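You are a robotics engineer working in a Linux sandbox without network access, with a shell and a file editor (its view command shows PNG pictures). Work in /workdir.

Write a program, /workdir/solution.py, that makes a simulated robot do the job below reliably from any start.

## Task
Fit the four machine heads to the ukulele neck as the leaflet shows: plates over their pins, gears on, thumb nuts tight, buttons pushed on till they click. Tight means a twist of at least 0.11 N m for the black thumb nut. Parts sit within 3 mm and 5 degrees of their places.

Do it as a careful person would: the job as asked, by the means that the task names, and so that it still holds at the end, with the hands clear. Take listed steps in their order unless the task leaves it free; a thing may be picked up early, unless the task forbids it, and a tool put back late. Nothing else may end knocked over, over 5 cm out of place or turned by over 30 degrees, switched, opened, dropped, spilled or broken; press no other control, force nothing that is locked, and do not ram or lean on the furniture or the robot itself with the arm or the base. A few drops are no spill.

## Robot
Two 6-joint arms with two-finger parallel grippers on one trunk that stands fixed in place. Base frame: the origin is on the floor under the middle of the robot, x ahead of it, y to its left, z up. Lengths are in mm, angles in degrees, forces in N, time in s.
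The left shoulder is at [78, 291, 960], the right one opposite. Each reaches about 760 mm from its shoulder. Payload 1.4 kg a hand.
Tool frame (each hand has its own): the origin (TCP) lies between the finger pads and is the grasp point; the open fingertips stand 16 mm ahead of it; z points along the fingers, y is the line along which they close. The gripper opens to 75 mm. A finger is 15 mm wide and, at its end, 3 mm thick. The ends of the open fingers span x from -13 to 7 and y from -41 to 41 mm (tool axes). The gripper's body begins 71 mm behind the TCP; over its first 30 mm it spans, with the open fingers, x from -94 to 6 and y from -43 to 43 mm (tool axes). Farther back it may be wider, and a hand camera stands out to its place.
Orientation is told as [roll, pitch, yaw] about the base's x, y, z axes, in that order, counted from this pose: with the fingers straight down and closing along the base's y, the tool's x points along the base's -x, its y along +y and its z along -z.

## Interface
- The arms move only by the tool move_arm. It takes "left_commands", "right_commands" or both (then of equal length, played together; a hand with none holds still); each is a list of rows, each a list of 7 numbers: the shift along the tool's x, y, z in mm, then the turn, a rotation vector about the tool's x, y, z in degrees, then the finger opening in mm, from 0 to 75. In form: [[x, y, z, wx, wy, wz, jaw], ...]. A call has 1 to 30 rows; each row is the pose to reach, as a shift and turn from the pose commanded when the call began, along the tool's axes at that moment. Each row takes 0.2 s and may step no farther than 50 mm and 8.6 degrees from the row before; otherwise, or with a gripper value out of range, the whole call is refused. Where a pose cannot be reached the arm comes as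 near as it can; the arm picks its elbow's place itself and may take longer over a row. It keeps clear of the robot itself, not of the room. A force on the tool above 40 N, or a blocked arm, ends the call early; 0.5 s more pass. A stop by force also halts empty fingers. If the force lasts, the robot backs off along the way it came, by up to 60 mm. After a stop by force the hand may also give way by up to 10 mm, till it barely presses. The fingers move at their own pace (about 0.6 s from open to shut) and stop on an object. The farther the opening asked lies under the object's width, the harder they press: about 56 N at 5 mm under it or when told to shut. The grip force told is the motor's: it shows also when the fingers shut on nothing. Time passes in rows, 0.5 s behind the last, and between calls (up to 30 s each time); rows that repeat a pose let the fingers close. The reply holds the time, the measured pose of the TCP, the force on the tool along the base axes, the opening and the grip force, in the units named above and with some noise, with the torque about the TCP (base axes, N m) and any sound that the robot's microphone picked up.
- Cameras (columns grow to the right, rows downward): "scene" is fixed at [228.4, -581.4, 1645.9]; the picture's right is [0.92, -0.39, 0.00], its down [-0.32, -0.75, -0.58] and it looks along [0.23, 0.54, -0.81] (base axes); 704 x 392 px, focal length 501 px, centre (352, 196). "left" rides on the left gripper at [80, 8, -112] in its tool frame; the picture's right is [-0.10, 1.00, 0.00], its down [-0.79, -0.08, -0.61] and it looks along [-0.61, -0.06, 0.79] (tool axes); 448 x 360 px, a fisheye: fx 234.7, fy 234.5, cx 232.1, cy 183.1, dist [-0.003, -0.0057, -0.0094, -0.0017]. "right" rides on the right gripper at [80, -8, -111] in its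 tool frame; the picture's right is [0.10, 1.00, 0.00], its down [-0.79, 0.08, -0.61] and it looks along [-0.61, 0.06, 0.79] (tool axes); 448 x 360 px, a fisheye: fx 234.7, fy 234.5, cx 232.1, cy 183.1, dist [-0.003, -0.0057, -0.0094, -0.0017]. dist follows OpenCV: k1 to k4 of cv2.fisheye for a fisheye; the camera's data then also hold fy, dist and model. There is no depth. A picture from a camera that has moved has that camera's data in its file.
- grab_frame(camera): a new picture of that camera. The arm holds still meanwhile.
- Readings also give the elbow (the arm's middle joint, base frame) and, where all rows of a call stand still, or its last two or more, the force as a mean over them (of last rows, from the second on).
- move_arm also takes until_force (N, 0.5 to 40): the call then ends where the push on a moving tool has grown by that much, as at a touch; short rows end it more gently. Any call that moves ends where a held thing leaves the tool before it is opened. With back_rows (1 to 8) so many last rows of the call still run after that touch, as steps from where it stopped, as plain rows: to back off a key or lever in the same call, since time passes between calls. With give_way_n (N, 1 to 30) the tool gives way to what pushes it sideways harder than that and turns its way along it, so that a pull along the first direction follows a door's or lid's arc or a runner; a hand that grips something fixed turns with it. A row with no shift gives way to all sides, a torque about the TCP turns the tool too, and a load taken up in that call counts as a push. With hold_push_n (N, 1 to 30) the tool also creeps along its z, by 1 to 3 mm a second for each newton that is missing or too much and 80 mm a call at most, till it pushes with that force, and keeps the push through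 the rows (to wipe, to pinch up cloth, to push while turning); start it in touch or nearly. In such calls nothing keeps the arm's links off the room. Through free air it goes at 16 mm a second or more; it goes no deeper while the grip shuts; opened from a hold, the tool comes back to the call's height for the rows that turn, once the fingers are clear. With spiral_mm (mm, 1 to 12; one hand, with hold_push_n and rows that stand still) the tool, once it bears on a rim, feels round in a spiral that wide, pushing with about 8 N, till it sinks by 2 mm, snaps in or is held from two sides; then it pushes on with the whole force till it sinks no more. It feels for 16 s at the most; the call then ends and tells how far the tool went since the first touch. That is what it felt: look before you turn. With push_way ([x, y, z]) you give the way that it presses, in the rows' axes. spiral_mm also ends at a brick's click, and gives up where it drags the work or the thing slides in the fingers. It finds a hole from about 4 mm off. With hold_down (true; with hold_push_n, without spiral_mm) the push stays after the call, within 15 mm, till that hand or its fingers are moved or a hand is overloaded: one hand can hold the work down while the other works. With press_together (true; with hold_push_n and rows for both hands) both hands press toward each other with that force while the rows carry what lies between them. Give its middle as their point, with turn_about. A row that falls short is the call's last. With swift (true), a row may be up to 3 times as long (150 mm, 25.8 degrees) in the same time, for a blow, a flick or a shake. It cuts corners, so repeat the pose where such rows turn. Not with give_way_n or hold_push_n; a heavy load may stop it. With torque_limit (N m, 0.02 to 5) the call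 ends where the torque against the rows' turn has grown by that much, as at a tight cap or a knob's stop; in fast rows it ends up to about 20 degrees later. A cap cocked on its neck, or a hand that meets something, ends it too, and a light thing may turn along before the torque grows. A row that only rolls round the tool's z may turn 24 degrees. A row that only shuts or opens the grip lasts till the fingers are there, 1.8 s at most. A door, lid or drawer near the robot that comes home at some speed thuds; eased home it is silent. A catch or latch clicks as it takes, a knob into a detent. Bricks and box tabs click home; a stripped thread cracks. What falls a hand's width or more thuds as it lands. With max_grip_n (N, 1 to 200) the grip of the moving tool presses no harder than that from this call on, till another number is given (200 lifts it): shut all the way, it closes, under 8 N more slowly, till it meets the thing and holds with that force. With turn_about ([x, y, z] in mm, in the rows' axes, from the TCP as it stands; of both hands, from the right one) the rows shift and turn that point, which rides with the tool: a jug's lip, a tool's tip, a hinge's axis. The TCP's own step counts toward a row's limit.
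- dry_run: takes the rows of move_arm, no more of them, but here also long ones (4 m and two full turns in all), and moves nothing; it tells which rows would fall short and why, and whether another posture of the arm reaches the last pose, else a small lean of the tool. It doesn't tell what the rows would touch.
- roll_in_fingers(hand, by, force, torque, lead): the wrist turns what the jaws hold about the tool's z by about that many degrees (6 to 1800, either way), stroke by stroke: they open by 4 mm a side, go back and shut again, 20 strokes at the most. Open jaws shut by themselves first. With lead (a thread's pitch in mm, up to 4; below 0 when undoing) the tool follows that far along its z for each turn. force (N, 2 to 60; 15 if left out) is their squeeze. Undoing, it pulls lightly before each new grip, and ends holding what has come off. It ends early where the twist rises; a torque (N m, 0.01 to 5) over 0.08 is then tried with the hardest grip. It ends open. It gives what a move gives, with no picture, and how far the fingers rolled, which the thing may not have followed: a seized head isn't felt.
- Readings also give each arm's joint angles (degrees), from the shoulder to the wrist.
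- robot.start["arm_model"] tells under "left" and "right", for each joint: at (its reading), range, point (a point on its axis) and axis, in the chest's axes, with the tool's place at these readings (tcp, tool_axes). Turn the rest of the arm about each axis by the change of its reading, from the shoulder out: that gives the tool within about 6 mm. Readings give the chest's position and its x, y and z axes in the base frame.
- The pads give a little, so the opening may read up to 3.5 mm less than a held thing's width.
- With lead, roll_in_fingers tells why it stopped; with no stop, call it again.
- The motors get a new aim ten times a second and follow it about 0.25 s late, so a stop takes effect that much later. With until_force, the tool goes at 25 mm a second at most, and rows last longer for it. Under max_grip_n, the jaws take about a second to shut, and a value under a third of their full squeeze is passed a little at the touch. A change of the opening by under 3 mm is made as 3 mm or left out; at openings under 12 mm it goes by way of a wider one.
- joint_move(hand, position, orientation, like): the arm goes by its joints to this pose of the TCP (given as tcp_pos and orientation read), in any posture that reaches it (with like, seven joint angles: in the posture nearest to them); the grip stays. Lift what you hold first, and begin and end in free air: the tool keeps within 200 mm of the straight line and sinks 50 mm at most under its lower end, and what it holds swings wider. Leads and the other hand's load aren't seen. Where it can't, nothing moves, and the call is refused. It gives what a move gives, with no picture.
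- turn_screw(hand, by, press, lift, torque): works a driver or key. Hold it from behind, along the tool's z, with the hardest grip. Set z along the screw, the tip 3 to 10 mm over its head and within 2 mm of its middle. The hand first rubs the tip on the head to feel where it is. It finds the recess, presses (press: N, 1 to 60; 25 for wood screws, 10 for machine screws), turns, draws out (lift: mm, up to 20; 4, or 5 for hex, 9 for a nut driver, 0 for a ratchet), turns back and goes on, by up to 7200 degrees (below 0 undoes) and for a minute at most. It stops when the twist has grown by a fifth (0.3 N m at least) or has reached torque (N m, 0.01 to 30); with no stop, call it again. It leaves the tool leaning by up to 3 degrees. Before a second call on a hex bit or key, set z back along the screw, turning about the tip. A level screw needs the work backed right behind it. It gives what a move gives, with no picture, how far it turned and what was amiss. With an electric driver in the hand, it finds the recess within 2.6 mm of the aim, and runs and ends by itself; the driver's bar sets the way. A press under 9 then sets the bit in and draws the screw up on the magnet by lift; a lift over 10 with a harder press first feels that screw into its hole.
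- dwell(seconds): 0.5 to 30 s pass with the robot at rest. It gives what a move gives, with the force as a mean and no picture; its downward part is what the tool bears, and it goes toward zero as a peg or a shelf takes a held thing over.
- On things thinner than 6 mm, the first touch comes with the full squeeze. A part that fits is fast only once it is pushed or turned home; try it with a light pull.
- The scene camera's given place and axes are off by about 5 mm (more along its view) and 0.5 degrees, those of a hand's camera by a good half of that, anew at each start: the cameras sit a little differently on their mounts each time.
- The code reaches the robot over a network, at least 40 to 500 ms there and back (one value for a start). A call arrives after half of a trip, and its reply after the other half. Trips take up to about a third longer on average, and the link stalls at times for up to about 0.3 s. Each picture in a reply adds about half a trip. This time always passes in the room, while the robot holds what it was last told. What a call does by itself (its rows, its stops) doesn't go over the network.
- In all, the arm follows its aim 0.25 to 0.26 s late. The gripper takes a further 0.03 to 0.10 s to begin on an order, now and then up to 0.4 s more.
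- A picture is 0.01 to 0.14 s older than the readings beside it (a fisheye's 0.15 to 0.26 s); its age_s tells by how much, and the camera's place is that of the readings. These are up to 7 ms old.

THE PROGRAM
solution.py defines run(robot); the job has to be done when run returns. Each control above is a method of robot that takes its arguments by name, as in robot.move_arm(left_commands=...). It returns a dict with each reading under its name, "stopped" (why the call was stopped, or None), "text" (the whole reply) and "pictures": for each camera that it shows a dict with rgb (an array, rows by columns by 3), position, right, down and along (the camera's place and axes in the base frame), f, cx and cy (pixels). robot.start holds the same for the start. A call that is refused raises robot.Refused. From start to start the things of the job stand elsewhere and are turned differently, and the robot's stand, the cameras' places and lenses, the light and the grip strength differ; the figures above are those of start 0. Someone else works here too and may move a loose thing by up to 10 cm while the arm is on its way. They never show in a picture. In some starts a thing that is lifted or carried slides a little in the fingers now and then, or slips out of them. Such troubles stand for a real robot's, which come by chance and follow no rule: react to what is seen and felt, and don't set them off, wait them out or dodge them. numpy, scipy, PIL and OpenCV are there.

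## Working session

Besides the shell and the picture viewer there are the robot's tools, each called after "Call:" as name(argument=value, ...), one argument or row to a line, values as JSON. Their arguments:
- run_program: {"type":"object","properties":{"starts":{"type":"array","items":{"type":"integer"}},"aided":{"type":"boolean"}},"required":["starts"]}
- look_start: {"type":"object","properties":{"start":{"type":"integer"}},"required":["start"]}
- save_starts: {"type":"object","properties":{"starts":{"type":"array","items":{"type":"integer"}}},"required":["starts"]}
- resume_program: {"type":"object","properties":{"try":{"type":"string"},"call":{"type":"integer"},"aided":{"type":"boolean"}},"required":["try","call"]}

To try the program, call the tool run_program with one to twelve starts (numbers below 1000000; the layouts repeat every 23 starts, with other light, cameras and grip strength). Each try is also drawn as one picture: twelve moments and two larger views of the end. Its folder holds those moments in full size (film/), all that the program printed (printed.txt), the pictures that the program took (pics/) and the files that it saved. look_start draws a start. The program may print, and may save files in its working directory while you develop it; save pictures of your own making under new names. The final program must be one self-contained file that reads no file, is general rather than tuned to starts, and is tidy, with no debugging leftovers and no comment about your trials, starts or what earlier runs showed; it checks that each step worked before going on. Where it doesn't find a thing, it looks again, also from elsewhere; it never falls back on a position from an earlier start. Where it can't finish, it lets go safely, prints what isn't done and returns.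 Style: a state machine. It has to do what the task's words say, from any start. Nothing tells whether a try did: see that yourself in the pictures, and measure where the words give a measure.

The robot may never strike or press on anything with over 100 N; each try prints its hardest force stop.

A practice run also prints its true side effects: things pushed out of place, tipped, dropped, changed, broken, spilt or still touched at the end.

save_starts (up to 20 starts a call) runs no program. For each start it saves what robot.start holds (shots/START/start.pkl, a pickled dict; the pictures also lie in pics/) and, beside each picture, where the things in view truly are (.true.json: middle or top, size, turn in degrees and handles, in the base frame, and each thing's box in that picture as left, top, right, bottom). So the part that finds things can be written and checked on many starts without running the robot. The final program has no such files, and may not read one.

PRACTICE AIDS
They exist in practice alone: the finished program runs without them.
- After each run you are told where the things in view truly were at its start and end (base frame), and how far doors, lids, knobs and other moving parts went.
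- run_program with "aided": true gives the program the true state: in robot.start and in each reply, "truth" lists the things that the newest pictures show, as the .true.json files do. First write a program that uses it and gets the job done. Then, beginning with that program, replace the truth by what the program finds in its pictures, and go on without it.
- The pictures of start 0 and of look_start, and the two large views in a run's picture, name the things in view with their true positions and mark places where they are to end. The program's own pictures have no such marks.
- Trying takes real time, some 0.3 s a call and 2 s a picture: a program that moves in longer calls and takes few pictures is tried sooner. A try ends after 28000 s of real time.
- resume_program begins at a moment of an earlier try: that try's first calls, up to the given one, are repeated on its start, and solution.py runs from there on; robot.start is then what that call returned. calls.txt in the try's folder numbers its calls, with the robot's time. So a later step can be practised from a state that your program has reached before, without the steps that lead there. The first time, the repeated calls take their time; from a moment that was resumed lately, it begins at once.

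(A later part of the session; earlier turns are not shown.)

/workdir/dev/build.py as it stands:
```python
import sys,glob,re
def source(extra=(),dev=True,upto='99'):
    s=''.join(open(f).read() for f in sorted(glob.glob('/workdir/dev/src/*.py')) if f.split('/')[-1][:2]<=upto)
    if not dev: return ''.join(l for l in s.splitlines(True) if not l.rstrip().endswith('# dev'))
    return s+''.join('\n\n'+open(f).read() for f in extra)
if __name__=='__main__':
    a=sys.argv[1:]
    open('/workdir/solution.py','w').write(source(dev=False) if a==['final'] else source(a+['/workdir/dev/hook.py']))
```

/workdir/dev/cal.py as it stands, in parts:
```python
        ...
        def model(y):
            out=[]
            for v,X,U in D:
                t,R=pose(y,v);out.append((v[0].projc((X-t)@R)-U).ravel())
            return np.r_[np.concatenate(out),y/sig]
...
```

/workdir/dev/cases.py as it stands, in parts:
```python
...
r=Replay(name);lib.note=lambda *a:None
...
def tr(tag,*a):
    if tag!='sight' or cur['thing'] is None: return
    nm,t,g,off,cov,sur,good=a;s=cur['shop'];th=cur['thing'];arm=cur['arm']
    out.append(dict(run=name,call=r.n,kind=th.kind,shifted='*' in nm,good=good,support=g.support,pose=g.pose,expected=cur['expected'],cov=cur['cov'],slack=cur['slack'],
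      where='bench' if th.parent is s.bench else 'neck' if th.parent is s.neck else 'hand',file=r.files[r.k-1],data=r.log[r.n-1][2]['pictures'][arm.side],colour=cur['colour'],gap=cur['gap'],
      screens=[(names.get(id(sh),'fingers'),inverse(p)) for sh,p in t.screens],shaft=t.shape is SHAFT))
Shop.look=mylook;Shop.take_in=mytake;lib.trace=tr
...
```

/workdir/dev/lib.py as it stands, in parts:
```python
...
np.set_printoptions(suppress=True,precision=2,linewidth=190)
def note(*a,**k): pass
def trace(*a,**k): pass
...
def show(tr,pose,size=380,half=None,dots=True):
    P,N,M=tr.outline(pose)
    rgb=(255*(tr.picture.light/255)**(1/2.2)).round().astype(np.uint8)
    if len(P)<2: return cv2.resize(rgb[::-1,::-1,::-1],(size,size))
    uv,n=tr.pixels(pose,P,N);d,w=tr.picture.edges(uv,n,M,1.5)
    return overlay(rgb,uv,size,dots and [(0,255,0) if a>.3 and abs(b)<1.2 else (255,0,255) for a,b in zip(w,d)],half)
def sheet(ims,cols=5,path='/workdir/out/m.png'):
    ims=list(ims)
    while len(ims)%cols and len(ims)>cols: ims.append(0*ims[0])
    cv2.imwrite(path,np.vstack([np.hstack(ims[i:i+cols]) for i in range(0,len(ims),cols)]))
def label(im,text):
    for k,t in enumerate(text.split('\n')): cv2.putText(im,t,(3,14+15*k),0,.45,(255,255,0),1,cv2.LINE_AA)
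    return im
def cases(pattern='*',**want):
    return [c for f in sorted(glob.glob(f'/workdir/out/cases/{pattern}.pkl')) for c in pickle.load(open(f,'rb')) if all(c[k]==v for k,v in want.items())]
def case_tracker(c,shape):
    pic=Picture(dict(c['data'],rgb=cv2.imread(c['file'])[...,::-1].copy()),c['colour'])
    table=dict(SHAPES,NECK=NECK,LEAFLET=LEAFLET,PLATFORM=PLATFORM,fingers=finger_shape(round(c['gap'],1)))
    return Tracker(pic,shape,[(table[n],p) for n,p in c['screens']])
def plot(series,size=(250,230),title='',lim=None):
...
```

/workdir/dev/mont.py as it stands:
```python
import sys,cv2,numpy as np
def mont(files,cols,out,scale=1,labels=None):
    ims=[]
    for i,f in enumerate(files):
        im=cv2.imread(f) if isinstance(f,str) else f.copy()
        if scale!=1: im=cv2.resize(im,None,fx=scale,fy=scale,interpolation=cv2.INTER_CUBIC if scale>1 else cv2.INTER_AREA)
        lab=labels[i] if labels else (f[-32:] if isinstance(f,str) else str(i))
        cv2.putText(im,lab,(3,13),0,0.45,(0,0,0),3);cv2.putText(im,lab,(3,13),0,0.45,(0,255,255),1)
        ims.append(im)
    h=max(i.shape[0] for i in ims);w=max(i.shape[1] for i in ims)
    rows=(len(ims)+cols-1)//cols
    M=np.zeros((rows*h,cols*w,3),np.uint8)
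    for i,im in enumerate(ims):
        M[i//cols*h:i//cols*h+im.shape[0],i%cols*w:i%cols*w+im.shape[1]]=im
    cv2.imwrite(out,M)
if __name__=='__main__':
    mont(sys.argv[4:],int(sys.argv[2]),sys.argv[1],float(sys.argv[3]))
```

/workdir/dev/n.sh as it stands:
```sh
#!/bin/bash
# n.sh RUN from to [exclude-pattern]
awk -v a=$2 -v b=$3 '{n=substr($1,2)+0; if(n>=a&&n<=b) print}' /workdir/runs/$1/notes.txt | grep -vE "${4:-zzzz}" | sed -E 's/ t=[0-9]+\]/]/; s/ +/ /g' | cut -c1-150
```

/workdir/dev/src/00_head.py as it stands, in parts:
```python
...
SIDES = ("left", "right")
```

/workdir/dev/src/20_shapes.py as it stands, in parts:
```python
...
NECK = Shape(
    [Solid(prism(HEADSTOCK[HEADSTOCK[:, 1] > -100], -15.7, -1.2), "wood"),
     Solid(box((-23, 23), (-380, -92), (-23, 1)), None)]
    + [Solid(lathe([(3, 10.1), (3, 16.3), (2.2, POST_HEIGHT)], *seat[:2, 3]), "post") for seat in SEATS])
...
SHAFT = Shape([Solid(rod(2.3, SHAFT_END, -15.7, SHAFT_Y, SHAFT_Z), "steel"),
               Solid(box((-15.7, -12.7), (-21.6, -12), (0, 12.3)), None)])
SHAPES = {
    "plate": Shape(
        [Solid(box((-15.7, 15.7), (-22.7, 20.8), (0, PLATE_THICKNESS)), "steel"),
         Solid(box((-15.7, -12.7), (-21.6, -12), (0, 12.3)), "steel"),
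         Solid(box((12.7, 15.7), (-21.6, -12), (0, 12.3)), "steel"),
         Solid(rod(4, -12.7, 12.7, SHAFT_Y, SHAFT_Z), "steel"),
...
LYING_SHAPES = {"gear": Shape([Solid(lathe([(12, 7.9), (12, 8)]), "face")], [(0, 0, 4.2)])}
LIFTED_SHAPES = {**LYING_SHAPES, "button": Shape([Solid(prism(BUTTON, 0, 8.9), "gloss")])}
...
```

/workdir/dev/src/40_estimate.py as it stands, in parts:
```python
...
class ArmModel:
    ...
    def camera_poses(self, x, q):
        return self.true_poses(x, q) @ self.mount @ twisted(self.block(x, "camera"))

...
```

```bash
cd /workdir && (for s in 30 29; do SOL=028_start$s python3 dev/cases.py; done > /tmp/c1.txt 2>&1 &); (for s in 33 25; do SOL=028_start$s python3 dev/cases.py; done > /tmp/c2.txt 2>&1 &); for s in 25 29 33; do echo == $s; awk '/SURVEYED/{f=1;next} f' runs/028_start$s/notes.txt | grep -E "PLAN|TROUBLE|AFTER|SLIDE|LEAFLET|FOUND" | sed -E 's/ +/ /g; s/PLAN ([a-z]+) ([a-z0-9]+) \[ ?([0-9-]+)\.[0-9]* +([0-9-]+)\.[^]]*\] ([lr])[a-z]+ ([0-9]+)\.0 (-?[0-9]+)\.0 (T|F)[a-z]+ ([0-9inf]+).*/P \1\2 (\3,\4) \5\6,\7 \8 \9/; s/ t=[0-9]+\]/]/' | awk '!/AFTER/ || /button/ || /X/' | cut -c1-110 | tr '\n' ';' | fold -w 2000; echo; done
```

```text
== 25
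[55] P nutaside (510,-138) r285,0 F 20;[70] P gearaside (500,-34) r15,10 F 25;[80] FOUND ('gear', 0.94, 408.0, 79.0) ('gear', 0.88, 399.0, 4.0) ('gear', 0.75, 500.0, -35.0);[80] P gearaside (500,-34) r15,10 F 25;[94] P plate0 (295,-338) r0,5 T 4;[117] P plate1 (284,-424) r0,0 T 5;[136] P plate2 (349,-187) r0,20 F 16;[150] P plate2 (272,-368) r180,10 T 4;[169] P plate3 (264,-253) r0,-10 F 16;[184] P plate3 (311,-181) r180,10 T 4;[203] P gear0 (407,79) r315,10 T 5;[222] P gear1 (244,99) r75,10 T 4;[242] P gear1 (411,-140) r345,5 T 4;[248] TROUBLE the fingers did not close on the brass gear;[251] P gear2 (399,3) r105,0 T 5;[273] P gear3 (248,-36) r0,10 T 4;[293] P nut0 (325,46) r0,10 T 4;[400] P nut1 (349,-122) r120,5 T 6;[473] P nut2 (257,36) r15,10 T 4;[497] P nut2 (460,-77) r30,10 T 4;[618] TROUBLE the thumb nut does not run down;[667] P nut3 (597,69) l345,30 T 8;[777] P button0 (339,100) r0,10 T 4;[800] AFTER button [-1.99 2.18 0.12 0.07 6.29 -3.72];[801] AFTER button [-2.04 2.14 0.11 -0.25 6.21 -3.14];[801] P button0 (369,-86) r0,10 T 4;[811] AFTER button [-1.81 2.22 -0.25 -0.38 5.38 -4.06];[812] AFTER button [-1.79 2.17 -0.27 -0.22 5.52 -4.33];[812] P button0 (369,-86) r0,5 T 4;[822] AFTER button [-1.78 2.24 -0.15 -0.24 5.13 -4.03];[823] AFTER button [-1.68 2.34 -0.19 1.54 5.17 -2.85];[823] P button0 (369,-86) r0,10 T 4;[833] AFTER button [-1.82 2.38 -0.38 0.29 5.07 -5.15];[834] AFTER button [-1.81 2.49 -0.32 1.46 5.31 -3.2 ];[834] P button0 (369,-86) r0,10 T 4;[844] AFTER button [-1.71 2.46 -0.33 0.62 4.65 -3.6 ];[845] AFTER button [-1.67 2.49 -0.34 0.96 4.74 -2.97];[845] P button0 (369,-86) r0,5 T 4;[855] AFTER button [-1.77 2.49 -0.19 0.01 5.19 -4.03];[856] AFTER button [-1.81 2.42 -0.16 -0.37 5.52 -3.92];[856] P button0 (369,-86) r0,20 T 7;[866] AFTER button [-1.73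 2.29 -0.17 -0.22 3.44 -2.62];[867] AFTER button [-1.76 2.24 -0.14 -0.63 3.74 -4.35];[867] P button0 (369,-86) r0,15 T 6;[877] AFTER button [-1.86 2.48 -0.35 0.59 4.27 -3.07];[878] AFTER button [-1.
91 2.45 -0.27 -0.4 4.56 -4.99];[878] P button1 (344,-74) l0,45 T 19;[934] AFTER button [ 0.01 0.14 0.08 0.15 0.73 -0.36];[934] P button2 (242,-137) l0,-30 T inf;[934] SLIDE 11.66 [ 50. -86.6 0. ];[949] P button2 (287,-217) r0,-5 F 16;[963] P button2 (411,39) r180,15 T 5;[996] AFTER button [-0.26 -0.02 0.12 0.05 -0.09 -0.14];[996] P button3 (302,-52) l0,-30 T inf;[996] SLIDE 8.57 [25. 43.3 0. ];[1005] P button3 (325,-16) l0,10 F 13;[1019] P button3 (258,-36) r180,10 T 4;[1043] AFTER button [-0.31 0.5 0.13 -0.07 -0.03 -0.15];
== 29
[67] P plate0 (324,-177) r0,10 T 4;[85] P plate1 (312,-254) r0,10 T 4;[106] P plate2 (352,-321) r0,10 F 14;[116] TROUBLE the right arm ended early: stopped in row 13 (right hand): the held thing left the tool; the com;[124] FOUND ('plate', 0.82, 327.0, -220.0);[124] P plate2 (326,-220) r180,5 T 12;[149] P plate3 (330,-430) r0,20 F 15;[164] P plate3 (332,-356) r180,10 T 4;[183] P gear0 (440,38) r105,10 T 4;[208] P gear1 (569,105) l15,25 T 7;[220] TROUBLE the left arm ended early: stopped in row 1 (left hand): the held thing left the tool; the comman;[228] FOUND ('gear', 0.98, 567.0, 103.0);[228] P gear1 (359,-57) r135,-5 T 7;[234] TROUBLE the brass gear has gone;[236] P gear1 (220,-93) r75,-10 T 8;[258] P gear2 (360,-59) r135,-10 T 8;[263] TROUBLE the brass gear has gone;[271] FOUND ('gear', 0.83, 359.0, -59.0);[271] P gear2 (566,102) l15,20 T 7;[291] P gear3 (358,-59) r135,-5 T 7;[314] P nut0 (384,101) l0,10 T 4;[407] P nut1 (371,-1) r135,5 T 4;[417] FOUND ('nut', 0.94, 370.0, -2.0);[417] P nut1 (369,-2) r135,5 T 4;[510] P nut2 (221,-4) r75,-10 T 8;[523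] TROUBLE the part has shifted too far in the fingers;[530] P nut2 (230,-84) r105,10 T 5;[603] P nut3 (210,88) r330,-30 T 12;[692] P button0 (323,-107) r0,10 T 4;[694] P button0 (324,-108) r0,15 T 8;[718] AFTER button [-0.37 0.1 -0.17 -0.08 0.38 -0.54];[718] P button1 (306,5) r0,5 T 5;[742] AFTER button [-0.14 0.03 -0.04 -0.03 0.28 -0.74];[742] P button2 (272,60) r0,-10 F 17;[755] P button2 (300,71) r180,20 T 6;[787] AFTER button [-0.22 -0.13 0.1 -0. -0.21 -0.43];[787] P button3 (234,-143) l0,-30 T inf;[787] SLIDE 10.39 [ 48.3 -12.94 0. ];[795] P button3 (277,-153) l180,5 F 15;[812] P button3 (308,-0) r180,10 T 4;[836] AFTER button [-0.42 0.41 0.16 -0. -0.11 -0.3 ];
== 33
[54] P nutaside (462,-85) l0,-30 T inf;[54] SLIDE 13.43 [-43.3 -25. 0. ];[66] FOUND ('nut', 0.97, 463.0, -84.0);[66] P nutaside (462,-83) l0,-30 T inf;[66] SLIDE 14.3 [-43.3 -25. 0. ];[94] TROUBLE the thumb nut has not come along;[102] FOUND ('nut', 1.0, 432.0, -73.0);[102] P nutaside (432,-72) l210,0 F 18;[114] FOUND ('nut', 1.0, 433.0, -73.0);[114] P nutaside (432,-72) l210,0 F 18;[129] P plate0 (388,-75) l0,15 T 5;[138] FOUND ('plate', 0.88, 382.0, -105.0) ('plate', 0.87, 337.0, -187.0) ('plate', 0.8, 421.0, -164.0);[138] P plate0 (393,-348) r0,20 T 6;[161] P plate1 (381,-104) r0,10 T 5;[185] P plate2 (336,-187) r0,-5 F 16;[199] P plate2 (324,-142) l180,15 T 5;[212] TROUBLE the part has shifted too far in the fingers;[218] P plate2 (350,75) l180,15 T 6;[228] TROUBLE the part has shifted too far in the fingers;[234] P plate2 (352,76) l180,15 T 6;[256] P plate3 (420,-164) r0,25 F 19;[272] P plate3 (393,-159) l180,25 T 7;[297] P gear0 (385,229) l0,10 T 4;[316] P gear1 (284,125) r60,10 T 4;[336] P gear2 (417,101) l330,20 T 6;[355] P gear3 (409,-7) r45,25 T 8;[365] TROUBLE the right arm ended early: stopped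 in row 4 (right hand): the held thing left the tool; the comm;[373] FOUND ('gear', 1.0, 406.0, -13.0);[373] P gear3 (405,-12) r120,20 T 7;[395] P nut0 (309,211) l30,10 T 4;[469] P nut1 (405,156) l0,15 T 6;[568] P nut2 (584,201) l30,20 T 7;[645] P nut3 (284,-25) r180,20 T 6;[748] P button0 (458,197) l0,10 T 4;[772] AFTER button [-1.63 0.27 0.74 0.75 6.55 0.03];[773] AFTER button [-1.62 0.17 0.76 0.49 6.55 -0.39];[773] P button0 (432,24) r0,10 T 5;[784] AFTER button [-0.38 0.13 -0.18 -0.11 0.39 -0.99];[784] P button1 (325,7) r0,5 T 4;[808] AFTER button [-1.04 -0.12 0.64 -0.23 6.79 -1.2 ];[809] AFTER button [-0.94 -0.06 0.57 -0.2 6.93 -1.36];[809] P button1 (432,-42) r0,10 T 5;[819] AFTER button [-0.11 -0.19 -0.06 -0.03 0.47 -0.81];[819] P button2 (346,145) l180,30 T 8;[822] P button2 (345,143) l0,10 F 17;[831] TROUBLE the left arm ended early: stopped in row 22 (left
 hand): the held thing left the tool; the comma;[839] FOUND ('button', 1.0, 422.0, 189.0);[839] P button2 (421,188) l180,30 T 8;[862] AFTER button [ 0.11 -0.45 -0.09 0.08 -0.25 0.71];[862] P button3 (324,-67) l0,10 F 18;[876] P button3 (293,-12) r180,35 T 9;[940] TROUBLE the button's socket does not find the shaft;[946] P button3 (391,12) r180,35 T 9;[955] FOUND ('button', 1.0, 391.0, 13.0);[955] P button3 (390,12) r180,35 T 9;[1021] TROUBLE the button's socket does not find the shaft;[1027] P button3 (389,12) r180,35 T 10;[1089] TROUBLE the button's socket does not find the shaft;[1095] P button3 (389,10) l180,40 T 10;[1130] AFTER button [-0. -0.22 -0. -0.04 -0.31 0.47];
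```

```bash
cd /workdir && sleep 200; cat /tmp/c1.txt /tmp/c2.txt; cat > dev/w.py <<'EOF'
"python3 dev/w.py RUN:call:kind[:half][:e] ... draws the sighting (or with e the expected pose)"
from lib import *
ims=[]
for a in sys.argv[1:]:
    run,call,kind,*rest=a.split(':');half=int(rest[0]) if rest and rest[0] else None
    cs=[c for c in cases('*'+run) if (c['kind']==kind or kind=='shaft' and c['shaft'])]
    c=min(cs,key=lambda c:abs(c['call']-int(call)))
    shape=SHAFT if c['shaft'] else NECK if kind=='neck' else (LYING_SHAPES if c['where']=='bench' else LIFTED_SHAPES).get(kind,SHAPES.get(kind))
    t=case_tracker(c,shape)
    ims.append(label(show(t,c['expected' if 'e' in rest else 'pose'],380,half,'n' not in rest),f"{run} {c['call']} {kind} {c['where']} {c['support']:.2f}"))
sheet(ims,4)
EOF
```

```text
Traceback (most recent call last):
  File "/workdir/dev/cases.py", line 17, in <module>
    try: lib.run(r)
         ~~~~~~~^^^
  File "own.py", line 2558, in run
  File "own.py", line 2277, in run
  File "own.py", line 2569, in choose
  File "own.py", line 2563, in _guard
NameError: name '_LOG' is not defined
Traceback (most recent call last):
  File "/workdir/dev/cases.py", line 17, in <module>
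    try: lib.run(r)
         ~~~~~~~^^^
  File "own.py", line 2558, in run
  File "own.py", line 2277, in run
  File "own.py", line 2569, in choose
  File "own.py", line 2563, in _guard
NameError: name '_LOG' is not defined
Traceback (most recent call last):
  File "/workdir/dev/cases.py", line 17, in <module>
    try: lib.run(r)
         ~~~~~~~^^^
  File "own.py", line 2558, in run
  File "own.py", line 2277, in run
  File "own.py", line 2569, in choose
  File "own.py", line 2563, in _guard
NameError: name '_LOG' is not defined
Traceback (most recent call last):
  File "/workdir/dev/cases.py", line 17, in <module>
    try: lib.run(r)
         ~~~~~~~^^^
  File "own.py", line 2558, in run
  File "own.py", line 2277, in run
  File "own.py", line 2569, in choose
  File "own.py", line 2563, in _guard
NameError: name '_LOG' is not defined
```

```bash
cd /workdir && sed -i 's/^def note(\*a,\*\*k): pass/_LOG=[(0,0,{})]\ndef note(*a,**k): pass/' dev/lib.py && python3 - <<'EOF'
s=open('/workdir/dev/cases.py').read()
s=s.replace("shaft=t.shape is SHAFT))","shaft=t.shape is SHAFT,truth=r.log[r.n-1][2].get('truth'),side=arm.side,q=arm.model.q,hand=arm.pose,camera=arm.model.camera_poses(s.belief.mean,arm.model.q),neck=s.neck.pose,held=arm.held and arm.held.kind,hold=arm.hold))")
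open('/workdir/dev/cases.py','w').write(s)
EOF
(for s in 30 29; do SOL=028_start$s python3 dev/cases.py; done > /tmp/c1.txt 2>&1 &); (for s in 33 25; do SOL=028_start$s python3 dev/cases.py; done > /tmp/c2.txt 2>&1 &); dev/n.sh 028_start25 222 251 "see neck|STATE"; echo; dev/n.sh 028_start25 473 520 "see neck|STATE|straddle"
```

```text
[222] see gear ok sup 0.63 n 46 sur 3.1 [ 1.01 0.26 0.69 0.08 0.11 -0.05]
[222] AFTER gear [ 0.82 0.19 0.41 0. 0.17 -0. ]
[222] PLAN gear 1 [244.73 99.48 748.24] right 75.0 10.0 True 4.6 2.3 [ 412.51 -140.73 796.13] -77.98
[225] see gear ok sup 0.89 n 56 sur 1.5 [ 0.64 4.04 1.16 0.22 -0.02 -0.02]
[225] confirm gear 0.96 0.62 [-0.02 -0.67 0. 0. 0. 0. ]
[227] see gear ok sup 0.87 n 63 sur 1.5 [-0.14 -0.5 1.43 0.21 -0. 0.02]
[228] touch 0.68
[229] pick off [-0.15 -0.42 0.29 0.05 0.17 0.03]
[230] gap 22.3 51.6
[233] see gear ok sup 0.62 n 50 sur 1.0 [-0.54 -0.08 -0.15 0.18 -0.27 0.01]
[233] line up True [-0.28 0.24 11.51 0.12 -0.3 0.1 ] [0.51 0.35 0.56 0.77 0.76 0.25]
[235] see gear ok sup 0.66 n 50 sur 1.4 [-0.05 0.21 0.05 -0.35 -0.16 -0.02]
[235] line up True [ 0.73 -0.14 0.33 -0.35 -0.26 0.02] [0.48 0.3 0.52 0.71 0.71 0.24]
[236] lower 11 0 [ 0.03 0.08 10.89 0.06 -0.12 0.19] [-1.1 -0.6 -0.4]
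[237] lower 4.6 0 [ 0.78 -0.05 5.15 0.15 -0.23 0.01] [ 0.6 1.3 -0.9]
[238] lower 0 3 [ 1.09 0.65 0.9 0.15 -0.17 -0.09] [-1.2 0.2 2.2]
[241] see gear* ok sup 0.81 n 53 sur 1.3 [-1.08 0.17 4.5 -3.75 -0.04 -0.01]
[241] AFTER gear [-0.48 0.16 3.7 -3.75 0.33 0. ]
[242] see gear* ok sup 0.74 n 54 sur 1.5 [-1.75 0.31 4.95 -3.11 0.55 -0.03]
[242] AFTER gear [-0.96 0.3 3.9 -3.06 1.13 0. ]
[242] PLAN gear 1 [ 411.54 -140.37 803.99] right 345.0 5.0 True 4.79 2.41 [ 412.39 -140.93 796.1 ] 42.03
[246] see gear ok sup 0.67 n 57 sur 1.7 [-1.17 0.03 0.71 -0.54 0.24 -0.04]
[247] pick off [-1.39 1.01 -2.6 -0.29 -0.25 -0.04]
[248] gap 5.0 53.0
[248] TROUBLE the fingers did not close on the brass gear
[251] see gear ok sup 0.75 n 48 sur 1.1 [ 0.37 0.1 0.23 -0.03 0.11 0.01]
[251] AFTER gear [ 0.3 0.09 0.12 -0.02 0.14 -0. ]
[251] PLAN gear 2 [399.2 3.55 748.22] right 105.0 0.0 True 5.64 2.8 [461.84 -75.37 796.08] -167.97

[473] PLAN nut 2 [257.76 36.75 749.43] right 15.0 10.0 True 4.6 2.3 [461.63 -76.25 804.44] -77.95
[475] see nut ok sup 1.00 n 39 sur 0.8 [ 1.47 -0.73 -0.02 -0.02 -0.05 -0.07]
[475] confirm nut 1.0 0.88 [ 0.04 0.02 0. 0. 0. -59.95]
[477] see nut ok sup 1.00 n 43 sur 0.4 [ 0.16 0.08 -0.27 0. 0.04 -0.02]
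[478] touch 0.14
[479] pick off [ 1.24 0.24 0.69 -0.17 0.06 -0.13]
[480] gap 16.6 49.6
[484] see nut ok sup 1.00 n 19 sur 0.8 [ 0.53 0.02 -0.02 -0. 0.26 0. ]
[484] line up True [ 0.53 -0.52 12.14 -0.03 -0.06 0.13] [0.51 0.27 0.64 0.81 0.83 0.24]
[486] see nut ok sup 1.00 n 19 sur 0.5 [ 0.07 -0.09 -0.11 0.05 0.1 0.01]
[486] line up True [ 0.45 -1.72 0.41 -0.08 -0.12 0.05] [0.46 0.23 0.57 0.8 0.83 0.24]
[488] see nut ok sup 1.00 n 18 sur 0.4 [ 0.09 0.01 -0.13 0.02 0.15 0. ]
[488] line up True [ 0.05 -1.34 -1.63 -0.24 0.02 0.02] [0.44 0.21 0.53 0.8 0.82 0.23]
[490] see nut ok sup 1.00 n 18 sur 0.4 [ 0.09 -0.03 -0.1 -0. 0.13 0. ]
[490] line up True [-0.08 -0.71 -0.28 -0.04 0.17 0.1 ] [0.44 0.19 0.5 0.79 0.81 0.23]
[491] lower 6 3 [ 0.4 -1.47 6.61 0. -0.05 0.01] [-1.1 -0.8 2.6]
[494] see nut* ok sup 0.95 n 42 sur 2.3 [ 2.04 -1.45 -0.77 2.69 9.65 -0.01]
[494] AFTER nut [ 1.43 -1.49 6.33 2.8 9.17 0. ]
[497] see nut* ok sup 0.85 n 40 sur 1.4 [ 0.26 -1.16 -3.5 4.98 0.91 -0.02]
[497] AFTER nut [ 0.35 -1.15 2.89 5. 0.86 0. ]
[497] PLAN nut 2 [460.22 -77.35 812.28] right 30.0 10.0 True 4.62 2.32 [461.43 -76.24 804.41] -92.89
[501] see nut ok sup 0.93 n 44 sur 3.8 [ 2.4 -0.73 3.6 0.66 9.27 -0.39]
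[502] pick off [ 0.56 -0.49 0.55 0.19 0.11 -0.06]
[503] gap 15.5 53.0
[507] see nut ok sup 1.00 n 18 sur 0.9 [ 0.54 0.19 0.07 -0.03 0.2 -0. ]
[507] line up True [ 1.11 1.78 12.13 0.03 0.04 0.09] [0.5 0.27 0.64 0.81 0.83 0.24]
[509] see nut ok sup 1.00 n 18 sur 0.3 [ 0.08 0.05 -0.04 -0.04 0.05 -0. ]
[509] line up True [ 0.48 -0.18 0.15 -0.2 -0.12 -0.03] [0.47 0.23 0.57 0.8 0.82 0.24]
[510] lower 6 3 [ 1.59 0.16 2.59 -0.06 -0.01 -0.13] [ 1.6 -0.2 2.1]
[513] see nut ok sup 0.93 n 44 sur 3.5 [-0.92 0.74 -0.86 -0.09 -0.12 0.03]
[513] AFTER nut [-0.8 0.63 5.85 -0.06 -0.06 -0. ]
[513] ARC right 0.0 [120 -60]
[515] see nut ok sup 0.62 n 42 sur 1.8 [ 0.31 -0.36 -0.25 -0.05 0.02 0. ]
[515] HEIGHT True [-0.72 0.42 6.13 -0.08 -0.05 0. ]
[518] see nut ok sup 0.78 n 41 sur 1.9 [ 0.08 -0.45 -1.4 0.03 0.09 0. ]
[518] HEIGHT True [-0.65 0.31 5.2 -0.02 -0.03 -0. ]
```

```bash
cd /workdir && dev/n.sh 028_start25 519 667 "see |STATE|straddle" | sed -E 's/STROKE gap //; s/None//g' | cut -c1-80 | awk 'NR%1==0' | tr '\n' ';' | fold -w 3000; echo; for s in 30 25 29 33; do grep -c STROKE runs/028_start$s/notes.txt; grep ARC runs/028_start$s/notes.txt; done
```

```text
[521] 16.2  [2.2 1.6 1.5] [-0.03 0.03 0.03] 0.38 ;[525] 16.6  [-0.5 -0.8 2.9] [ 0.04 -0.01 0.03] 0.44 ;[529] 16.6  [ 1.6 -0.5 3.1] [-0.03 0.01 0.01] 0.46 ;[533] 16.6  [1.8 0.8 2.3] [-0.11 0.04 0. ] 0.45 ;[537] 16.6  [-0.1 -1.2 1.4] [ 0.01 -0.09 0.04] 0.55 ;[540] HEIGHT False [-0.65 0.31 5.19 -0.03 -0.03 0. ];[542] 16.6  [-1.1 -1.6 1.4] [-0.01 0.02 0.06] 0.33 ;[546] 16.6  [1.6 0.3 2.5] [-0.03 -0.01 0.01] 0.67 ;[550] 16.2  [ 1. -0.8 3.2] [-0.07 -0.06 0.03] 0.2 ;[554] 16.2  [3.4 0.3 1.7] [-0.03 0.06 0.05] 0.15 ;[558] 16.6  [ 2.1 -0.3 2.7] [-0.02 -0.04 0.05] 0.28 ;[561] HEIGHT False [-0.65 0.31 5.19 -0.02 -0.03 0. ];[563] 16.2  [1.6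 0. 2.5] [ 0.03 -0.06 0.04] 0.33 ;[567] 16.2  [3. 0. 0.5] [-0.01 0.05 0.08] 0.54 ;[571] 16.9  [1. 0.1 3.3] [0. 0. 0.07] 0.31 ;[575] 17.3  [1.5 0.4 2.1] [-0.03 0.03 0.05] 0.57 ;[579] 17.3  [3.3 1.1 1.9] [0. 0.04 0.04] 0.2 ;[582] HEIGHT False [-0.64 0.31 5.19 -0.02 -0.03 0. ];[584] 17.3  [2.4 1.1 0.8] [-0.03 0.06 0.05] 0.28 ;[588] 17.3  [3.7 1.9 0.4] [-0.05 0. 0. ] 0.64 ;[594] 17.3  [1.7 0.5 1.2] [ 0.04 -0.01 0.04] 0.48 ;[598] 17.3  [2.1 0. 2.5] [ 0. -0.04 0.05] 0.69 ;[602] 17.3  [-2.3 -1.1 0.7] [0. 0.02 0.02] 0.23 ;[605] HEIGHT False [-0.64 0.31 5.18 -0.02 -0.03 -0. ];[608] 17.3  [ 0.1 -1.2 1.4] [ 0.01 -0.04 0.1 ] 0.55 ;[612] 17.3  [ 0.6 -0.9 1.3] [ 0.03 -0.05 0.09] 0.6 ;[616] 17.3  [3.1 0.9 1.6] [-0.04 0. 0.08] 0.38 ;[618] TROUBLE the thumb nut does not run down;[621] AFTER nut [-2.51 1.24 3.33 -1.69 -1.07 0. ];[623] AFTER nut [ 0.2 0.25 -0.27 -0.98 1.21 0. ];[623] ARC right 0.0 [120 -60];[626] HEIGHT True [ 0.48 0.54 -1.19 5.03 -2.66 -0. ];[629] HEIGHT True [ 0.52 0.46 -0.77 4.99 -2.84 -0. ];[632] 17.3  [0. 0.3 0.5] [ 0.03 -0.02 0.07] 0.45 ;[637] 17.3  [1.2 0.4 1. ] [0. 0. 0.07] 0.42 ;[641] 17.3  [-2. -0.8 0.4] [ 0.03 -0.05 0.07] 0.64 ;[645] 17.3  [ 0.4 -0.6 0.5] [ 0.03 -0.03 0.08] 0.38 ;[648] 0.0 stopped in row 18 (right hand): the held thing left the tool; the comm;[650] HEIGHT True [ 0.54 0.38 -0.92 5.1 -3.73 -0. ];[652] TIGHTEN [ 0.05 -0.09 0.04] 16.6 -0.04 ;[653] TIGHTEN [-0.07 0.06 0.19] 16.6 1.44 ;[654] TIGHTEN [-0.1 -0.05 0.07] 16.6 1.38 ;[655] TIGHTEN [-0.18 0.05 0.07] 16.6 1.14 ;[656] TIGHTEN [ 0.09 -0.1 0.02] 16.2 0.25 ;[657] TIGHTEN [-0.12 0.08 -0.06] 15.8 0.43 ;[658] TIGHTEN [0. 0.16 0. ] 15.8 0.43 ;[659] TIGHTEN [0.08 0.04 0.1 ] 15.5 1.06 ;[660] TIGHTEN [-0.11 -0.07 0.14] 15.5 1.69 ;[661] TIGHTEN [-0.07 0.09 0.28] 15.5 1.75 ;[662] TIGHTEN [-0.05 0.23 0.2 ]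 15.5 2.41 ;[663] TIGHTEN [0. 0.2 0.24] 15.5 2.55 ;[664] TIGHTEN [0.01 0.03 0.3 ] 15.8 2.64 ;[665] TIGHTEN [0.02 0.17 0.32] 15.8 3.0 ;[667] PLAN nut 3 [597.86 69.51 749.19] left 345.0 30.0 True 8.67 3.97 [ 458.01 -;
69
[386 t=1073] ARC left 5.0 [  48 -120]
[459 t=1309] ARC right 10.0 [120 -48]
[533 t=1550] ARC left 20.0 [ 48 -96]
[618 t=1822] ARC right 20.0 [ 84 -24]
74
[310 t=869] ARC right 0.0 [120 -60]
[420 t=1150] ARC right 0.0 [108 -60]
[513 t=1440] ARC right 0.0 [120 -60]
[623 t=1763] ARC right 0.0 [120 -60]
[689 t=1919] ARC right 0.0 [108 -72]
54
[335 t=948] ARC right 0.0 [120 -60]
[434 t=1218] ARC right -5.0 [108 -72]
[548 t=1526] ARC right 5.0 [108 -60]
[622 t=1771] ARC right 0.0 [108 -72]
67
[412 t=1113] ARC left 5.0 [  48 -120]
[487 t=1357] ARC right 10.0 [120 -60]
[587 t=1624] ARC left 20.0 [ 36 -96]
[662 t=1869] ARC right 25.0 [ 84 -24]
```

```bash
cd /workdir && sleep 150; cat /tmp/c1.txt /tmp/c2.txt
```

```text
bring: the part has shifted too far in the fingers
bring: the part has shifted too far in the fingers
bring: the part has shifted too far in the fingers
bring: the part has shifted too far in the fingers
check: the tuning button sits amiss
push_on: the button's socket does not find the shaft
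approach: no hand can take the tuning button
approach: no hand can take the tuning button
approach: no hand can take the tuning button
approach: no hand can take the tuning button
Not done: tuning button 4
028_start30 379
slide_out: the thumb nut has not come along
bring: the part has shifted too far in the fingers
bring: the part has shifted too far in the fingers
bring: the right arm ended early: stopped in row 4 (right hand): the held thing left the tool; the commanded pose is now the measured one
check: the tuning button sits amiss
check: the tuning button sits amiss
restage: the left arm ended early: stopped in row 22 (left hand): the held thing left the tool; the commanded pose is now the measured one
push_on: the button's socket does not find the shaft
push_on: the button's socket does not find the shaft
push_on: the button's socket does not find the shaft
All four machine heads are fitted.
028_start33 470
```

```bash
cd /workdir && python3 dev/w.py start30:824:shaft:70:e start30:824:neck:150 start30:824:button:70 start30:875:button:70:e start30:156:plate start30:172:plate start30:269:plate start30:729:button:50 start30:156:plate::e start30:172:plate::e start30:269:plate::e start30:729:button:50:e
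```

```text
(no output)
```

View /workdir/out/m.png

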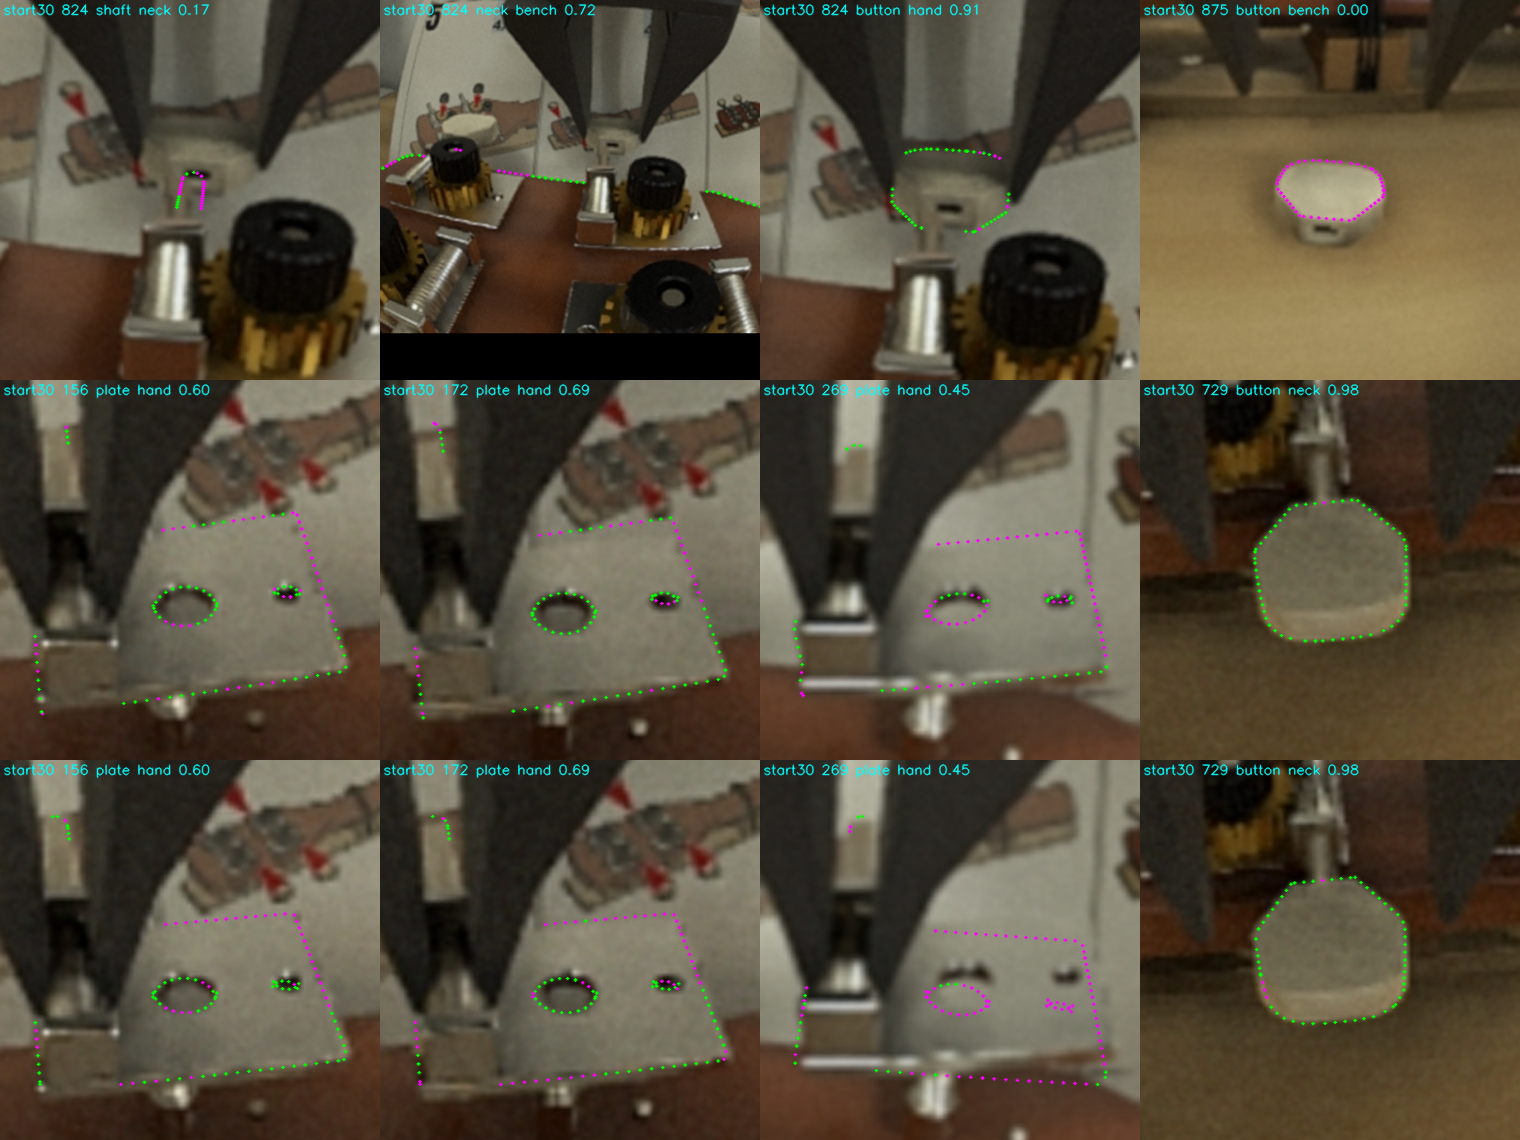

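```bash
cd /workdir && cat /tmp/c1.txt /tmp/c2.txt | grep 028; cat > /tmp/a.py <<'EOF'
import sys;sys.path.insert(0,'/workdir/dev')
from lib import *
ims=[]
for run in (30,25,29,33):
    cs=[c for c in cases(f'028_start{run}',kind='neck')]
    for side in SIDES:
        c=[a for a in cs if a['side']==side];x=[a['call'] for a in c];C=np.array([a['colour'] for a in c])
        ims.append(plot([(x,C[:,0]),(x,C[:,1]),(x,(C[:,2]-4.8))],(380,260),f'{run} {side}',((0,-.6),(1150,.7))))
sheet(ims,4,'/workdir/out/m2.png')
EOF
python3 /tmp/a.py; grep -hE "see (gear|nut|plate|button)\*? NO|confirm.* 0\.[0-4]" runs/028_start{25,29,33}/notes.txt | grep -v "plate NO" | sed -E 's/ +/ /g' | cut -c1-60 | tr '\n' ';'
```

```text
028_start30 379
028_start29 320
028_start33 470
028_start25 397
[96 t=309] confirm plate 0.78 0.46 [-0.41 -0.14 0. 0. 0. -0.;[120 t=366] confirm plate 0.83 0.54 [ 0.09 0.02 0. 0. 0. -0.;[139 t=414] confirm plate 0.7 0.5 [0.16 0.07 0. 0. 0. 0.02];[153 t=456] confirm plate 0.8 0.55 [ 0.05 -0.03 0. 0. 0. 0.1;[172 t=511] confirm plate 0.86 0.52 [-0.02 0.01 0. 0. 0. -0.;[206 t=605] confirm gear 1.0 0.67 [-0.36 0.44 0. 0. 0. 0. ];[296 t=838] confirm nut 1.0 0.8 [ 0.01 0.01 0. 0. 0. -0. ];[402 t=1104] confirm nut 1.0 0.86 [ 0.01 -0.01 0. 0. 0. 0. ];[475 t=1351] confirm nut 1.0 0.88 [ 0.04 0.02 0. 0. 0. -59.9;[540 t=1520] see nut NO sup 0.38 n 47 sur 2.2 [ 0.15 -0.22 -;[561 t=1582] see nut NO sup 0.37 n 46 sur 2.0 [-0.04 0.02 -4;[582 t=1644] see nut NO sup 0.33 n 46 sur 2.2 [ 0.06 -0.06 -;[605 t=1713] see nut NO sup 0.30 n 46 sur 2.0 [ 0.04 -0.04 -;[670 t=1878] confirm nut 0.95 0.77 [ 0.08 -0.03 0. 0. 0. -0.;[718 t=2008] see nut NO sup 0.28 n 47 sur 0.2 [ 0.04 -0. 0.3;[752 t=2107] see nut NO sup 0.33 n 46 sur 3.6 [ 0.04 1.24 -0;[762 t=2135] see nut NO sup 0.24 n 46 sur 1.0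 [ 0.08 -0.01 -;[937 t=2567] confirm button 0.98 0.82 [ 0. 0.03 0. 0. 0. -0.;[966 t=2651] confirm button 1.0 0.78 [ 0.06 0. 0. 0. 0. -0.4;[999 t=2747] confirm button 1.0 0.77 [-0.01 -0.01 0. 0. 0. 0;[1007 t=2769] confirm button 1.0 0.77 [-0.1 0.08 0. 0. 0. 0.;[1022 t=2818] confirm button 0.98 0.66 [ 0.01 0. 0. 0. 0. -0;[69 t=238] confirm plate 0.89 0.6 [ 0.13 0.04 0. 0. 0. -0.02;[88 t=284] confirm plate 0.86 0.57 [ 0.02 -0. 0. 0. 0. -0.22;[109 t=335] confirm plate 0.85 0.61 [ 0.15 0.11 0. 0. 0. -0.;[127 t=387] confirm plate 0.83 0.56 [-0.05 -0.01 0. 0. 0. 0.;[152 t=450] confirm plate 0.9 0.61 [ 0.06 0.07 0. 0. 0. -0.2;[167 t=493] confirm plate 0.82 0.49 [-0.6 -0.05 0. 0. 0. -0.;[213 t=611] confirm gear 0.9 0.63 [-0.68 0.07 0. 0. 0. -0. ];[232 t=663] confirm gear 0.78 0.57 [-0.17 0.17 0. 0. 0. -0. ;[234 t=666] see gear NO sup 0.46 n 35 sur 0.9 [-0.15 -0.32 0;[261 t=741] confirm gear 0.79 0.61 [-0.16 0.22 0. 0. 0. -0. ;[263 t=744] see gear NO sup 0.32 n 47 sur 0.9 [-0.26 0.05 0.;[275 t=784] confirm gear 0.73 0.49 [-0.6 -0.17 0. 0. 0. 0. ];[298 t=845] see gear* NO sup 0.25 n 44 sur 1.1 [ 2.95 -1.25 ;[461 t=1300] see nut NO sup 0.35 n 48 sur 2.1 [ 0.21 0.07 -3;[495 t=1400] see nut NO sup 0.33 n 48 sur 0.7 [ 0.01 0.03 -1;[533 t=1491] confirm nut 1.0 0.84 [-0.01 0.04 0. 0. 0. 15.08;[697 t=1973] confirm button 1.0 0.79 [-0.04 0.01 0. 0. 0. -2;[720 t=2030] confirm button 1.0 0.69 [-0.02 -0.01 0. 0. 0. 0;[758 t=2133] confirm button 1.0 0.83 [ 0.02 0. 0. 0. 0. -0.7;[815 t=2306] confirm button 1.0 0.67 [-0.06 0.01 0. 0. 0. -1;[94 t=286] see nut NO sup 0.00 n 33 sur 0.0 [ 0. 0. 0. -0. 0;[106 t=327] confirm nut 0.0 0.0 [0. 0. 0. 0. 0. 0.];[118 t=371] confirm nut 0.0 0.0 [0. 0. 0. 0. 0. 0.];[131 t=407] confirm plate 0.19 0.16 [ -6.83 -6.48 0. 0. 0. 1;[140 t=437] confirm plate 0.88 0.66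 [-0.16 -0.04 0. 0. 0. 0.;[164 t=492] confirm plate 0.93 0.59 [ 0.2 0.05 0. 0. 0. -0.0;[188 t=547] confirm plate 0.88 0.51 [-0.05 -0.03 0. 0. 0. 0.;[203 t=588] confirm plate 0.88 0.61 [0.01 0.01 0. 0. 0. 0.08;[220 t=632] confirm plate 0.88 0.61 [ 0.06 -0.03 0. 0. 0. -0;[236 t=673] confirm plate 0.87 0.64 [-0.27 0.07 0. 0. 0. -0.;[260 t=731] confirm plate 0.84 0.49 [ 0.26 0.09 0. 0. 0. -0.;[300 t=834] confirm gear 0.98 0.63 [-0.44 0.2 0. 0. 0. 0. ];[339 t=932] confirm gear 0.98 0.66 [-0.51 0.45 0. 0. 0. 0. ];[375 t=1022] confirm gear 0.56 0.36 [ 0.31 -0.31 0. 0. 0. -0;[398 t=1082] confirm nut 1.0 0.81 [ 0.01 -0. 0. 0. 0. 0. ];[471 t=1323] confirm nut 1.0 0.76 [ 0.15 -0.06 0. 0. 0. 0. ];[571 t=1588] confirm nut 1.0 0.83 [0.05 0.01 0. 0. 0. 0. ];[648 t=1837] confirm nut 0.97 0.8 [-0.14 0.04 0. 0. 0. 90.11;[841 t=2366] confirm button 1.0 0.82 [ 0.06 -0.01 0. 0. 0. 0;[880 t=2474] confirm button 1.0 0.85 [ 0.18 0.02 0. 0. 0. -0;[948 t=2680] see button NO sup 0.00 n 49 sur 0.0 [ 0. 0. 0. ;[948 t=2680] confirm button 0.0 0.0 [ 6.24 3.62 0. 0. 0. 165;[958 t=2710] see button NO sup 0.00 n 49 sur 0.0 [ 0. 0. 0. ;[958 t=2710] confirm button 0.0 0.0 [ 6.39 3.34 0. 0. 0. 162;[960 t=2714] see button NO sup 0.00 n 53 sur 0.0 [ 0. 0. 0. ;[1029 t=2926] see button NO sup 0.00 n 50 sur 0.0 [ 0. 0. 0.;[1029 t=2926] confirm button 0.0 0.0 [ 6.24 3.61 0. 0. 0. 16;[1031 t=2930] see button NO sup 0.00 n 53 sur 0.0 [ 0. 0. 0.;[1098 t=3139] confirm button 0.96 0.77 [ 0.46 0. 0. 0. 0. -0;
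```

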